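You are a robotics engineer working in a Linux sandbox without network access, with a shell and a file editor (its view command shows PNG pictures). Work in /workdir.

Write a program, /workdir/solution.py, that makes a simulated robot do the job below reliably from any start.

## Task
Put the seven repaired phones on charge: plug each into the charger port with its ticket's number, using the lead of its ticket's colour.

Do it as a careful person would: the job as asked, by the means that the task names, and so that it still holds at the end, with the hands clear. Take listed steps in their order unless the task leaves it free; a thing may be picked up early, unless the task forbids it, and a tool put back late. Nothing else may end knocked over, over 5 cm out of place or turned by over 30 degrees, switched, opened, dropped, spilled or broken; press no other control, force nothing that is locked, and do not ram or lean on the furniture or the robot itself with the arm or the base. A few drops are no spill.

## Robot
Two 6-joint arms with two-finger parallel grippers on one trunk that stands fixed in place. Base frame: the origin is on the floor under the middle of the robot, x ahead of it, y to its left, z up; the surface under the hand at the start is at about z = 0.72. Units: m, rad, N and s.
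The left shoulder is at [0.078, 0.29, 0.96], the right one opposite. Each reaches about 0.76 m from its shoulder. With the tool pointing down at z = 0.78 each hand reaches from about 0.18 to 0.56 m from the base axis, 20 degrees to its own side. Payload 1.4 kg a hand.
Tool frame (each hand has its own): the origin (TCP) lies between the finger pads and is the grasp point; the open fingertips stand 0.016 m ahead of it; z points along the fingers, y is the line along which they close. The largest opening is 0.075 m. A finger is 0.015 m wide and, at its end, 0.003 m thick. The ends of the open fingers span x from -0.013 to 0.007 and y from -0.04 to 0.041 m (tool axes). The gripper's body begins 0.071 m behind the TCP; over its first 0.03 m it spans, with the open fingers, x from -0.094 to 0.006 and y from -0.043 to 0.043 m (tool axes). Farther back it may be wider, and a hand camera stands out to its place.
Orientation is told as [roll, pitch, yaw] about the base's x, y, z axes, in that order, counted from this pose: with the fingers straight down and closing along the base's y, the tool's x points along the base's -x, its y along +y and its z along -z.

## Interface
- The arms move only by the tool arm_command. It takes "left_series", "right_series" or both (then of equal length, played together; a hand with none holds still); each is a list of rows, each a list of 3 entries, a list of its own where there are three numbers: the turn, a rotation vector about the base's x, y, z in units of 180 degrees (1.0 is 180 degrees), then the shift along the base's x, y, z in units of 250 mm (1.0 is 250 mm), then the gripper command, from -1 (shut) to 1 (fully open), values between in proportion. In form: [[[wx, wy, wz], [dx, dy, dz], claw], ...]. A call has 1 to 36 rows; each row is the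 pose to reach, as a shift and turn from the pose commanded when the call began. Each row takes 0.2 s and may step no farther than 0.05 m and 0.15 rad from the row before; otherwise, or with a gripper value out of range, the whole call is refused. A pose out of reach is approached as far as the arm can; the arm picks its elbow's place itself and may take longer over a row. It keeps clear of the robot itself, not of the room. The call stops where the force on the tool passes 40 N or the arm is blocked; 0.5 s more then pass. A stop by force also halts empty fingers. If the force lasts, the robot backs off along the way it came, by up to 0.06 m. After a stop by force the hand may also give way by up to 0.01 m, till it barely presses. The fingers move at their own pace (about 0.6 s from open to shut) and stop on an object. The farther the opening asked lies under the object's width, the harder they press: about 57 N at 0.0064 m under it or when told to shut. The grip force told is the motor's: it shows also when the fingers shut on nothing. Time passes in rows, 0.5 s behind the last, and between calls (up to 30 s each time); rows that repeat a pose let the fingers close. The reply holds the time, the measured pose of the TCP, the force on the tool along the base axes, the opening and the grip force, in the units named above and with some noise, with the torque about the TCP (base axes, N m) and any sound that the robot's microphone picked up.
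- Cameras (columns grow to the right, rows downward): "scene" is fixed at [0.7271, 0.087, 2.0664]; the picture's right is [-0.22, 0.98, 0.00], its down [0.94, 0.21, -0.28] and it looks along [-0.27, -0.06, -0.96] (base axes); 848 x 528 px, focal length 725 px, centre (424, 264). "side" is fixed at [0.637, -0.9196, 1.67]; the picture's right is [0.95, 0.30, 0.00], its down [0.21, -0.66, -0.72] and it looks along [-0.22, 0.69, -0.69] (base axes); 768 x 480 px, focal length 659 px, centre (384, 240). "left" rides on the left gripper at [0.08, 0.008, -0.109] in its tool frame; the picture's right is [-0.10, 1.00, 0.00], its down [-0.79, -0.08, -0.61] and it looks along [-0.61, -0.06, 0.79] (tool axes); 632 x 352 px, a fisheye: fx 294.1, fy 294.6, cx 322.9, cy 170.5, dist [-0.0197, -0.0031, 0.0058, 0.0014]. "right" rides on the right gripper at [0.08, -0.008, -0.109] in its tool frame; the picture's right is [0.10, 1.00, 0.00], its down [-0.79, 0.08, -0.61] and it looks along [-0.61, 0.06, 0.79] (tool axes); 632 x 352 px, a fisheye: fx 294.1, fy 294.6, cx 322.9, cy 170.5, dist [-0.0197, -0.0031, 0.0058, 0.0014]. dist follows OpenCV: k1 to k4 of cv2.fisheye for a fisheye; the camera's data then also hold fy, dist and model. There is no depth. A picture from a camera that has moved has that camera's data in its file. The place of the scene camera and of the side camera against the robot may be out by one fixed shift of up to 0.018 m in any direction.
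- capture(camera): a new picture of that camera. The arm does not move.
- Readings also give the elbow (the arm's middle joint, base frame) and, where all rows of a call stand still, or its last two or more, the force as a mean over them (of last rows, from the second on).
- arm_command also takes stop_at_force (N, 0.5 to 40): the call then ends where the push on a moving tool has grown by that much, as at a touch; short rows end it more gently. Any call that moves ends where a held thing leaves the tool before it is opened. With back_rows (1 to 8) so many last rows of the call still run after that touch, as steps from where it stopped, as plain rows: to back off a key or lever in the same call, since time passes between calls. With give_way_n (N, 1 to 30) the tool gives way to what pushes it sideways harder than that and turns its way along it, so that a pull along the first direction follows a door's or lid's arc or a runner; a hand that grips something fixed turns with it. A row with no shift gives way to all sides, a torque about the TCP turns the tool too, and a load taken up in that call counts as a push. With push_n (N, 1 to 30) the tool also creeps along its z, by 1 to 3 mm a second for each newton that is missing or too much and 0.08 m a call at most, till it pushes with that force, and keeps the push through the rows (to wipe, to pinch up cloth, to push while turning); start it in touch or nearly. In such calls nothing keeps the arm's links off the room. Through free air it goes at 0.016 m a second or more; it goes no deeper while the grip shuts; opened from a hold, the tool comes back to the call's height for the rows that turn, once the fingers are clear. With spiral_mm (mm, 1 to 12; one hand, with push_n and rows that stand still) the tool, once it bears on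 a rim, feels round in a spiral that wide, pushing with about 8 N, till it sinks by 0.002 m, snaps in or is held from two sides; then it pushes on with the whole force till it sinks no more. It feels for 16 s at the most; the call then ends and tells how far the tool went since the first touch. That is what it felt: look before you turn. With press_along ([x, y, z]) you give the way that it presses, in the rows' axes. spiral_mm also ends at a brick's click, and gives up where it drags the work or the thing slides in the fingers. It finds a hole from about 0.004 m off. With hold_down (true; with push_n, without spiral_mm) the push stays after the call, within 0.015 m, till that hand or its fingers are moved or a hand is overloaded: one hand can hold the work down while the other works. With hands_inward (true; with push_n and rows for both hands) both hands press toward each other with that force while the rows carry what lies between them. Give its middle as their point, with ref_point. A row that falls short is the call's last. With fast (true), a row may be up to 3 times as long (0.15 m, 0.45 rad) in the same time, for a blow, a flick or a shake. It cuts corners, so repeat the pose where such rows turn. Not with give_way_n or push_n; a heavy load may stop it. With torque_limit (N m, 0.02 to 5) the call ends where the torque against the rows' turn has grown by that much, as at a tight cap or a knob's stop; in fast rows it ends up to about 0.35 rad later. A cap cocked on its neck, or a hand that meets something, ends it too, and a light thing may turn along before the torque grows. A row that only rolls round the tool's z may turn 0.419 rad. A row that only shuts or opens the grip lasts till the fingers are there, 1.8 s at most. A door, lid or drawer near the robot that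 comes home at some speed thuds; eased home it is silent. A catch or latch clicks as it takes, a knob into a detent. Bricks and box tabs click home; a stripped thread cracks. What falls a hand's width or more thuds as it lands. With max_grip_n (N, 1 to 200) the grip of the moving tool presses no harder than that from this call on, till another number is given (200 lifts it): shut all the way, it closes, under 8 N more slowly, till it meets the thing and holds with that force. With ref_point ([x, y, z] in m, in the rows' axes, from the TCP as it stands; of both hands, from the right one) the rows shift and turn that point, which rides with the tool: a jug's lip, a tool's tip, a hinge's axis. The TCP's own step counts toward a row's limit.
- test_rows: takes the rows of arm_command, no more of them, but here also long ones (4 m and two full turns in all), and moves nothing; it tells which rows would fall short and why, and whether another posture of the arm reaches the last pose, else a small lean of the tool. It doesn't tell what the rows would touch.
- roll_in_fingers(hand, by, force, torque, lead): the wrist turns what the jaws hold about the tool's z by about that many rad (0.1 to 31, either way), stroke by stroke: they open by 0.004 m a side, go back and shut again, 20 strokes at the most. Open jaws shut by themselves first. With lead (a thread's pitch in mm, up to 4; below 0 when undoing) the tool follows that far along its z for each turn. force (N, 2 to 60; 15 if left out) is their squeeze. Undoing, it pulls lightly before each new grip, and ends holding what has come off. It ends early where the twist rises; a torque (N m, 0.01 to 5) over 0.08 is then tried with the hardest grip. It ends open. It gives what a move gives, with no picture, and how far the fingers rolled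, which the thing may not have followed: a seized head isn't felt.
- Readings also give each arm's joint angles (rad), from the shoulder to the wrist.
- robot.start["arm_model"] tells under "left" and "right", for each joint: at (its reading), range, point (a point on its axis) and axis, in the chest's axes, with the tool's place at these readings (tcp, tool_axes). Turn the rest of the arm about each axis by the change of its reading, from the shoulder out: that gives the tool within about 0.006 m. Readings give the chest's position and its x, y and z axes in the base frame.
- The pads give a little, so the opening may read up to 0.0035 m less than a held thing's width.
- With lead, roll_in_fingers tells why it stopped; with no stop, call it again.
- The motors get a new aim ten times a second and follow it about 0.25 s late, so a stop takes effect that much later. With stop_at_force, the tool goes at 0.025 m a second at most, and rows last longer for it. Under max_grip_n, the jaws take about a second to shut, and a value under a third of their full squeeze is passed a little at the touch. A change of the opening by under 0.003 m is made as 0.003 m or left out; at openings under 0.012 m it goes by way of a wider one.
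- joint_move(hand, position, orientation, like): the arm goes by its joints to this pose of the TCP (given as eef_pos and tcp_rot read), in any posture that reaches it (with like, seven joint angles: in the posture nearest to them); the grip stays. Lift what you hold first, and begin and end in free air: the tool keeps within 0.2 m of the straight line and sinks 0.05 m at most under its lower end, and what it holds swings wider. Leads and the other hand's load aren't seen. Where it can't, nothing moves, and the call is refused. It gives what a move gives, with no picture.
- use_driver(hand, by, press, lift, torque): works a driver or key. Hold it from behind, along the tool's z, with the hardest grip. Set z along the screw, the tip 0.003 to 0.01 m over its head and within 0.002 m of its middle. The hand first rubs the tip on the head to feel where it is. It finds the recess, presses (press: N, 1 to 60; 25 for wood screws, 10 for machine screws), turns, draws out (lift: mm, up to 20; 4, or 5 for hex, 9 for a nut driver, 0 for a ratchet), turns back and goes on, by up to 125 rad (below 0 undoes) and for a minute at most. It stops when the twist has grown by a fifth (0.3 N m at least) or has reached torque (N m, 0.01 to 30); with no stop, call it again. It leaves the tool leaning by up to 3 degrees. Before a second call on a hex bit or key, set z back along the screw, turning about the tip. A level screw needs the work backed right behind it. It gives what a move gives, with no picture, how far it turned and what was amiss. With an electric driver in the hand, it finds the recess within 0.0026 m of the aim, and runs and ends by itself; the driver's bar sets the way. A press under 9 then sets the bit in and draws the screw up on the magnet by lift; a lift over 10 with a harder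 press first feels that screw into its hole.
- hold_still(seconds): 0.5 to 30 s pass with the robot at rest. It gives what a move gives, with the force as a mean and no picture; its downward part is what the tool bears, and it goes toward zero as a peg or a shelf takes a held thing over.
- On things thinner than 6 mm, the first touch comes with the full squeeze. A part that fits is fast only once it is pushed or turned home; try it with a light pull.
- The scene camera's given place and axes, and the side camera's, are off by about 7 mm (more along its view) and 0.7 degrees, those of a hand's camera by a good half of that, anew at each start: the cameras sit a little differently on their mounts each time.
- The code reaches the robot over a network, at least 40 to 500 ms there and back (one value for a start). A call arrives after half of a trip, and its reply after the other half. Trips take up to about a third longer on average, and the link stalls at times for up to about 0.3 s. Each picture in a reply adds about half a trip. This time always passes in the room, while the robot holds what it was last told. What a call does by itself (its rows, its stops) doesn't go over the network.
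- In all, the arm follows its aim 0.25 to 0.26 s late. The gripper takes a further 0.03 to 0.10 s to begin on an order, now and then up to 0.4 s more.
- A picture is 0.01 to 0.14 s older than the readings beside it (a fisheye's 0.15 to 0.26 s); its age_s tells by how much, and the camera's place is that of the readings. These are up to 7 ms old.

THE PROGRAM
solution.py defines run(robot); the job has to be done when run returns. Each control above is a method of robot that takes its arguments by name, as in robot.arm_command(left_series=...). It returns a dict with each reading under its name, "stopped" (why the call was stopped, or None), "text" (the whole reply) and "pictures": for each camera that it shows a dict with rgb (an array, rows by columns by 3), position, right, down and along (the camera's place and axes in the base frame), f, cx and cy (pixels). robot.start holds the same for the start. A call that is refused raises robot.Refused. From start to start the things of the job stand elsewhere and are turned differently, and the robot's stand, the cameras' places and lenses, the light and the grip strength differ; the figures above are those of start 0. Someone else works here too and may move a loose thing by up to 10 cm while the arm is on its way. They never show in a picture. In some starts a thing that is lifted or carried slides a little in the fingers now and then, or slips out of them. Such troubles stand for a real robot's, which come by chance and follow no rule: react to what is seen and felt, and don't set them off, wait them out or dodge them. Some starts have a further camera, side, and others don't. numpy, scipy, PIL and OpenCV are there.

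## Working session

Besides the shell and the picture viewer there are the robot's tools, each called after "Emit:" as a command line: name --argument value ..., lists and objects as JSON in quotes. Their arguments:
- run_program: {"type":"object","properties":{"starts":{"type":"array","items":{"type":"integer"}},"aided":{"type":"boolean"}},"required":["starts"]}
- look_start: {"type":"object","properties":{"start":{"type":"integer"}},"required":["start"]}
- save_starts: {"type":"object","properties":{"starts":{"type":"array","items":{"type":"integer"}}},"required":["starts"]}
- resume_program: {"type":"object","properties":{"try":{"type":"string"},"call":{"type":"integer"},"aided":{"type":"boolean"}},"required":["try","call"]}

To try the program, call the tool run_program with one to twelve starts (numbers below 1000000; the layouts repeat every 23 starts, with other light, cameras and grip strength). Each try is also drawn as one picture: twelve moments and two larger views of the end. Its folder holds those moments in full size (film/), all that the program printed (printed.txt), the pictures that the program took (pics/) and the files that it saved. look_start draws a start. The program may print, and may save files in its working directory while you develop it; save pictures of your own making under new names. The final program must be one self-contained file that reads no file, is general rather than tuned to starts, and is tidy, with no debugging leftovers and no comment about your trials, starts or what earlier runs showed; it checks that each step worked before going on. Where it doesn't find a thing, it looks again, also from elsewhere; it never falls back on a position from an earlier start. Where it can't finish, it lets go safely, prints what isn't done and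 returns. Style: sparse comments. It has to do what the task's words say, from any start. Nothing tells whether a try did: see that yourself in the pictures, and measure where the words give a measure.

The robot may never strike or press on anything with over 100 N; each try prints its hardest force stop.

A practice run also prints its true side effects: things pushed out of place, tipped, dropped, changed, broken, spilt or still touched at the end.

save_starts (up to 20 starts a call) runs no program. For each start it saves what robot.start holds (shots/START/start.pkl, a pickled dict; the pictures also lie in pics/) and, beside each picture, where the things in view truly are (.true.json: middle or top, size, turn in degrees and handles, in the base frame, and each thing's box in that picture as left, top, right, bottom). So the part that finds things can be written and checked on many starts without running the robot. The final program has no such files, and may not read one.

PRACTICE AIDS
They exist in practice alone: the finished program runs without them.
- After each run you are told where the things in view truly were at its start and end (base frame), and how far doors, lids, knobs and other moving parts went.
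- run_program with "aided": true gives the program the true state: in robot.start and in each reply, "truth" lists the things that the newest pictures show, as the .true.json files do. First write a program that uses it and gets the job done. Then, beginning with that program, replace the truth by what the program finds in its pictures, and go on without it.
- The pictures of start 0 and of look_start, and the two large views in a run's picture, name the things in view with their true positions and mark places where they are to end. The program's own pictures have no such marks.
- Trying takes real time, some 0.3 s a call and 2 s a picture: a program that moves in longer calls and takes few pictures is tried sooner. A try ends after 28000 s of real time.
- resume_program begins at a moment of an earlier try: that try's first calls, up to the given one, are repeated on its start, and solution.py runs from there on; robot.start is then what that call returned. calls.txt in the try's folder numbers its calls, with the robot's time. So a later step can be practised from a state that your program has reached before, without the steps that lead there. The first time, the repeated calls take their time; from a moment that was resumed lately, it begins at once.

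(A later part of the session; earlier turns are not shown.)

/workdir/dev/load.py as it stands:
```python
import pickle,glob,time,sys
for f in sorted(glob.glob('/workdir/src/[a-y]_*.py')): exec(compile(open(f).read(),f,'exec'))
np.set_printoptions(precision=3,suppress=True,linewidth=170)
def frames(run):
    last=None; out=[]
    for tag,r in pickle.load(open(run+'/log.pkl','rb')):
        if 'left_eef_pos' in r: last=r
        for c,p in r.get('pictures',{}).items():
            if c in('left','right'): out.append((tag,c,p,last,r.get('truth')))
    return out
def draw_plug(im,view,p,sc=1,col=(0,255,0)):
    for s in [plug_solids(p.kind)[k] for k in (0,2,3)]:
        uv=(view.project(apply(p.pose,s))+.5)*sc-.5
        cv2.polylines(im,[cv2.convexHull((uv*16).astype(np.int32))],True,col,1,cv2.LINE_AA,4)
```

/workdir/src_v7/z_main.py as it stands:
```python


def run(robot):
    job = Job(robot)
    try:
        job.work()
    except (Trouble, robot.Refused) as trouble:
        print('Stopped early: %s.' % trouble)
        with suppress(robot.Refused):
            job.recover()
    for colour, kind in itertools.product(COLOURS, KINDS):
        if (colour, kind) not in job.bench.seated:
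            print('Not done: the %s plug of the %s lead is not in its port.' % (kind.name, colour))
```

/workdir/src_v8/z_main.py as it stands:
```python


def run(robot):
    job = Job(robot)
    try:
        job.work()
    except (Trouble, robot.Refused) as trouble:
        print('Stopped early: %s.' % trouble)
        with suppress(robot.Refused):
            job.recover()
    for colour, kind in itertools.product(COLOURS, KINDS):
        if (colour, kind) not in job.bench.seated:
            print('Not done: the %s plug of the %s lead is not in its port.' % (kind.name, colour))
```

View /workdir/v/a.png

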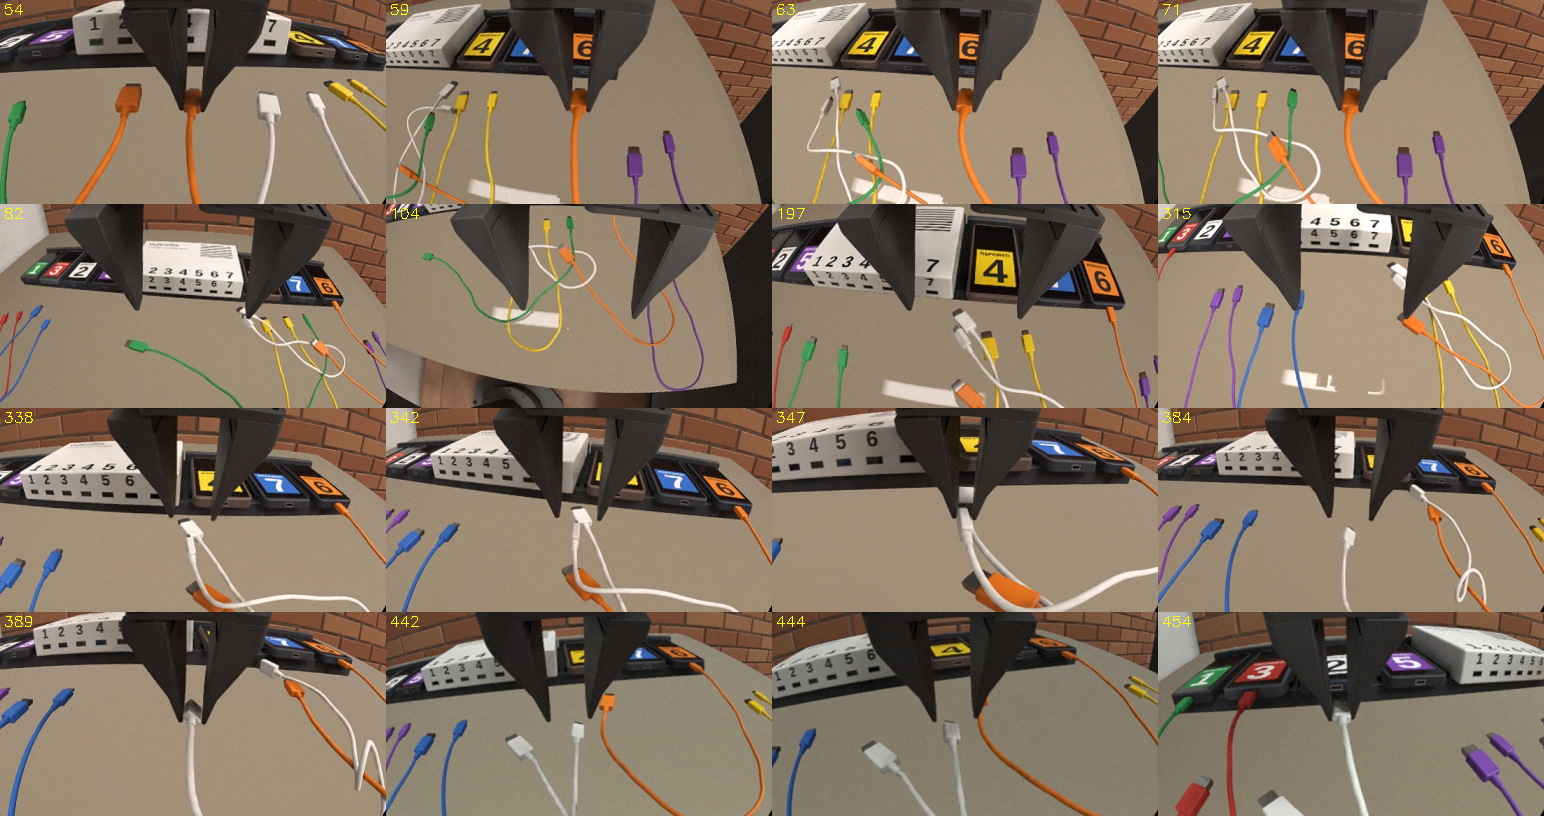

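```bash
cd /workdir && python3 dev/vn.py v/a.png 3.4 4 112 100 runs/030_start94 344n 347n 352n 354n 386n 389n 444n 447n 454n 470n 561n 568n; grep -E ' (width|hold|held) ' runs/030_start94/notes.txt | awk '$1>440' | cut -c1-120 | head -40; grep -h ' width ' runs/030_*/notes.txt runs/029_*/notes.txt | awk '{print $3}' | sort -n | uniq -c | awk '{printf "%s:%s ",$2,$1}'
```

```text
446 width 12.6
447 held 0.3792 3.796 [-0.2  0.   0. ]mm 0.05938 0.9505 0.6522
454 hold 0.012 [0.2 0.  0.3]mm 0.07487 0.7976 [-0.4 -0.  -0.7]mm pitch 6.073 0.05042
470 hold 0.0115 [0.2 0.  0.3]mm 0.07003 0.788 [-0.5 -0.  -0.9]mm pitch 6.168 0.03549
509 width 10.9
510 held -1.162 4.991 [1.4 0.1 0. ]mm 0.02206 0.799 -1.64
521 hold 0.0108 [ 0.1 -0.   0.1]mm 0.01166 0.8044 [ 0.  -0.   0.1]mm pitch 0.07172 0.006151
538 width 11.1
539 held -1.292 2.312 [2.4 0.1 0. ]mm 0.009394 0.8246 -0.6446
546 hold 0.0108 [ 0. -0.  0.]mm 0.005246 0.7999 [ 0. -0.  0.]mm pitch -2.767 0.005453
560 width 11.2
561 held -0.6762 2.486 [ 4.1 -0.8  0. ]mm 0.03393 0.8413 1.05
568 hold 0.0109 [0.4 0.  0.6]mm 0.04012 0.7505 [-0.  -0.  -0.1]mm pitch 2.708 0.02491
572 hold 0.0109 [ 0.3 -0.   0.6]mm 0.06317 0.7303 [-0.3  0.  -0.6]mm pitch 5.239 0.042
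612 width 12.6
613 held -0.874 1.592 [ 2.2 -0.1  0. ]mm 0.05946 0.9518 0.7932
620 hold 0.0118 [0.2 0.  0.4]mm 0.1075 0.7968 [-0.7 -0.  -1.1]mm pitch 7.911 0.05952
636 hold 0.0112 [-0.2  0.  -0.3]mm 0.06622 0.8391 [-0.4  0.  -0.6]mm pitch 4.977 0.02237
676 width 12.7
677 held -0.5217 2.825 [ 2.5 -0.9  0. ]mm 0.07016 0.9578 0.08936
684 hold 0.0123 [0.3 0.  0.5]mm 0.08439 0.7979 [-0.2 -0.  -0.3]mm pitch 3.102 0.07024
697 hold 0.0122 [0.2 0.  0.3]mm 0.07377 0.817 [0. 0. 0.]mm pitch 0.2216 0.06807
737 width 12.6
738 held -0.6831 2.868 [ 1.4 -0.2  0. ]mm 0.06606 0.9516 0.001816
745 hold 0.012 [0.3 0.  0.5]mm 0.1264 0.7632 [-0.6 -0.  -1. ]mm pitch 7.976 0.08149
761 hold 0.0118 [-0.  -0.  -0.1]mm 0.06834 0.8855 [-0.3 -0.  -0.5]mm pitch 5.317 0.02936
801 width 12.7
802 held -0.771 2.426 [ 1.6 -0.7  0. ]mm 0.08149 0.9542 -0.06399
809 hold 0.0123 [0.1 0.  0.2]mm 0.0872 0.8199 [-0.4 -0.  -0.7]mm pitch 4.122 0.07208
822 hold 0.0122 [ 0.1 -0.   0.1]mm 0.1222 0.7877 [-0.7  0.  -1.2]mm pitch 6.975 0.08503
863 width 11.2
864 held -0.7689 2.255 [3.8 0.2 0. ]mm 0.02114 0.8414 -0.351
871 hold 0.0109 [0.2 0.  0.3]mm 0.04153 0.7717 [-0.3 -0.  -0.4]mm pitch 3.185 0.03055
875 hold 0.0109 [ 0.2 -0.   0.3]mm 0.0503 0.7667 [-0.2  0.  -0.4]mm pitch 2.752 0.03849
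0:2 1.9:1 2.5:1 2.7:1 3:1 3.8:1 4.3:1 4.6:1 4.8:1 7.2:2 7.6:1 10.3:1 10.9:55 11:66 11.1:60 11.2:58 11.3:8 11.4:5 11.5:2 12.5:1 12.6:4 12.7:4 12.9:1 15:7 15.1:52 15.2:79 15.3:28 15.4:38 15.5:9 16.3:1 16.4:1 16.5:1 16.6:3 16.8:4 
```

View /workdir/v/a.png

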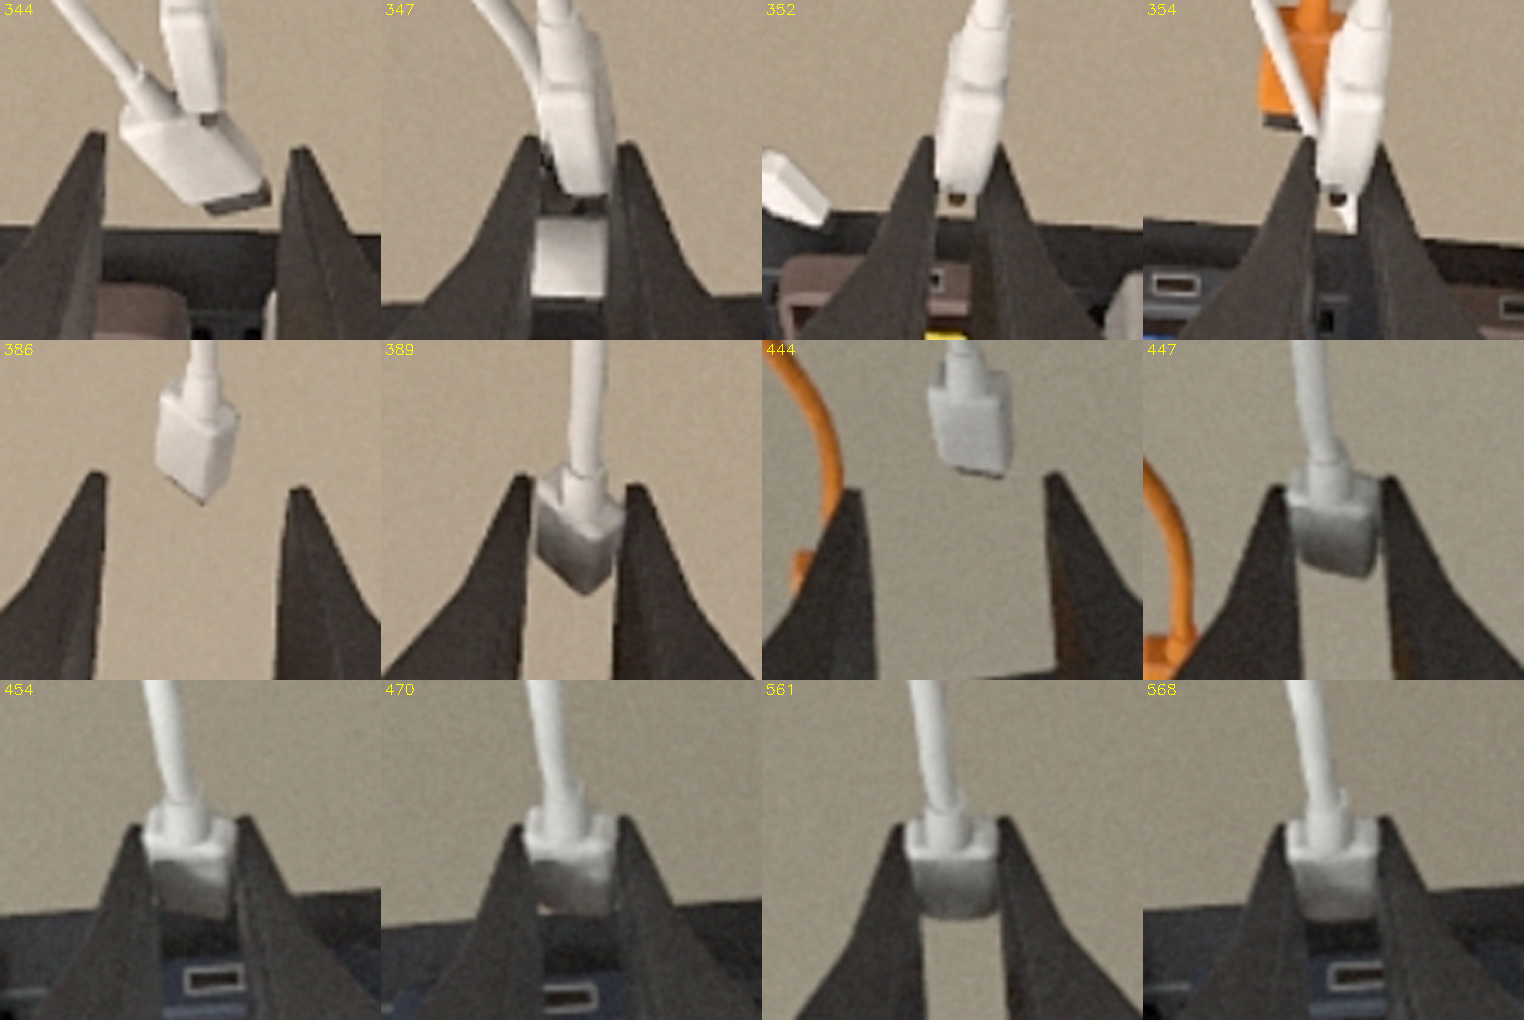

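```bash
cd /workdir && sed -n '346,352p' runs/030_start94/calls.txt; sed -n '54,60p' runs/030_start94/calls.txt; ls runs/030_start94/film; head -3 runs/030_start94/calls.txt; ls runs | grep -v _start | head; ls dev
```

```text
346 959.2 s arm_command
347 959.5 s capture
348 962.2 s arm_command
349 966.1 s arm_command
350 967.1 s arm_command
351 971.2 s arm_command
352 971.7 s capture
54 129.6 s capture
55 131.8 s arm_command
56 137.9 s arm_command
57 144.7 s arm_command
58 152.3 s arm_command
59 152.6 s capture
60 159.2 s arm_command
00_0s.png
01_66s.png
02_121s.png
03_215s.png
04_350s.png
05_551s.png
06_851s.png
07_1050s.png
08_1299s.png
09_1611s.png
10_1992s.png
11_2445s.png
1 2.2 s arm_command
2 2.5 s capture
3 6.2 s arm_command
all011.pkl
am0.py
ba0.py
ba1.pkl
ba1.py
base0.py
base1.py
build.sh
c1.py
cmpfit.py
cmpv.py
cr.py
cross.py
d1.py
e1.py
ed.py
eg.py
em0.py
em1.py
f1.py
f2.pkl
f2.py
final.sh
fing.py
fl.py
geo.py
hi.py
kin.py
land.py
lint.py
load.py
lock0.py
locks.pkl
mont.py
o1.py
ov.py
ov2.py
ov3.py
ov4.py
p.sh
p1.pkl
p1.py
p2.py
p3.py
p4.py
pl.py
pl2.py
probe_main.py
q1.py
r2.py
r3.py
r4.py
racks.pkl
raw.py
reach.py
rk.py
rk2.py
s1.py
sd.py
shots.py
shr.py
sm.py
so.py
so2.pkl
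so2.py
st.py
t1.py
t2.py
t3.py
t30.py
t4.py
tail.py
tn.py
top.py
top2.py
tr.py
traces.pkl
trk.py
tt.py
vn.py
w1.py
w2.pkl
w2.py
x1.py
x2.py
x3.py
x4.py
x5.py
zoom.py
```

```bash
cd /workdir; ls; wc -l src/*; ls runs | tail -30; cat dev/build.sh dev/final.sh dev/ed.py dev/tail.py
```

```text
__pycache__
dev
pics
runs
shots
solution.py
src
src_v1
src_v2
src_v3
src_v4
src_v5
src_v6
src_v7
src_v8
start0
sur
v
   208 src/a_geometry.py
   104 src/b_rack.py
   293 src/c_view.py
   200 src/d_arm.py
   301 src/e_plan.py
    97 src/f_insert.py
   692 src/g_job.py
    13 src/z_main.py
  1908 total
028_start53
028_start56
028_start57
028_start58
028_start60
028_start66
029_start69
029_start70
029_start72
029_start73
029_start74
029_start75
029_start76
029_start77
029_start78
029_start82
029_start83
029_start87
030_start102
030_start103
030_start104
030_start106
030_start107
030_start108
030_start109
030_start111
030_start114
030_start92
030_start94
030_start98
#!/bin/bash
# build.sh [main file]
set -e
cd /workdir; cat src/[a-y]_*.py ${1:-src/z_main.py} dev/tail.py > /tmp/sol.py; python3 -c "
import runpy; assert 'run' in runpy.run_path('/tmp/sol.py')"; python3 -m pyflakes /tmp/sol.py 2>/dev/null | grep -i undefined || true; cp /tmp/sol.py solution.py; echo built
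#!/bin/bash
# the program without its debugging lines
set -e
cd /workdir; cat src/[a-y]_*.py src/z_main.py | grep -v '#D$' > /tmp/final.py
python3 -c "
import runpy; assert 'run' in runpy.run_path('/tmp/final.py')"; ! grep -n 'note(' /tmp/final.py
cp /tmp/final.py ${1:-solution.py}; wc -l /tmp/final.py
def sub(f,a,b):
    f='/workdir/src/'+f; s=open(f).read(); assert s.count(a)==1,(f,a,s.count(a)); open(f,'w').write(s.replace(a,b))
def between(f,a,b,new):
    f='/workdir/src/'+f; s=open(f).read(); assert s.count(a)==1,(f,a,s.count(a)); i=s.index(a); j=s.index(b,i+1) if b else len(s); open(f,'w').write(s[:i]+new+s[j:])

import pickle as _pk, time as _t
_CAP=900; _LOG=[]; _N=[0]; _ROBOT=[None]
np.set_printoptions(precision=2,suppress=True,linewidth=200)
def _fmt(a):
    if isinstance(a,(float,np.floating)): return '%.4g'%a
    if isinstance(a,np.ndarray) and abs(a).max()<1 and a.size<4: return str(np.round(a*1e3,1))+'mm'
    return str(a)
def note(*a,view=None,arm=None):
    line='%d %s'%(_N[0],' '.join(map(_fmt,a))); rec=dict(line=line,call=_N[0])
    if view is not None: rec.update(jpg=cv2.imencode('.png',view.rgb)[1],pose=view.pose,mount=arm.mount,opening=arm.opening,side=arm.side,held=arm.held and (arm.held.colour,arm.held.kind.name,arm.held.pose),rack=arm.calibration.parts(arm.side)[0],truth=_ROBOT[0].truth)
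    _LOG.append(rec)
class _Spy:
    def __init__(s,r): s.r=r; s.start=r.start; s.Refused=r.Refused; s.truth=None
    def __getattr__(s,n):
        def f(**k):
            if _N[0]>=_CAP: raise SystemError('call cap')
            _N[0]+=1; rep=getattr(s.r,n)(**k); s.truth=rep.get('truth'); s.last=rep; return rep
        return f
_run=run
def run(robot):
    _ROBOT[0]=_Spy(robot); t=_t.time()
    try: _run(_ROBOT[0])
    except SystemError as e: print(e)
    finally:
        open('notes.txt','w').write('\n'.join(r['line'] for r in _LOG)+'\n'); _pk.dump(_LOG,open('notes.pkl','wb')); print('real %d s'%(_t.time()-t))
```

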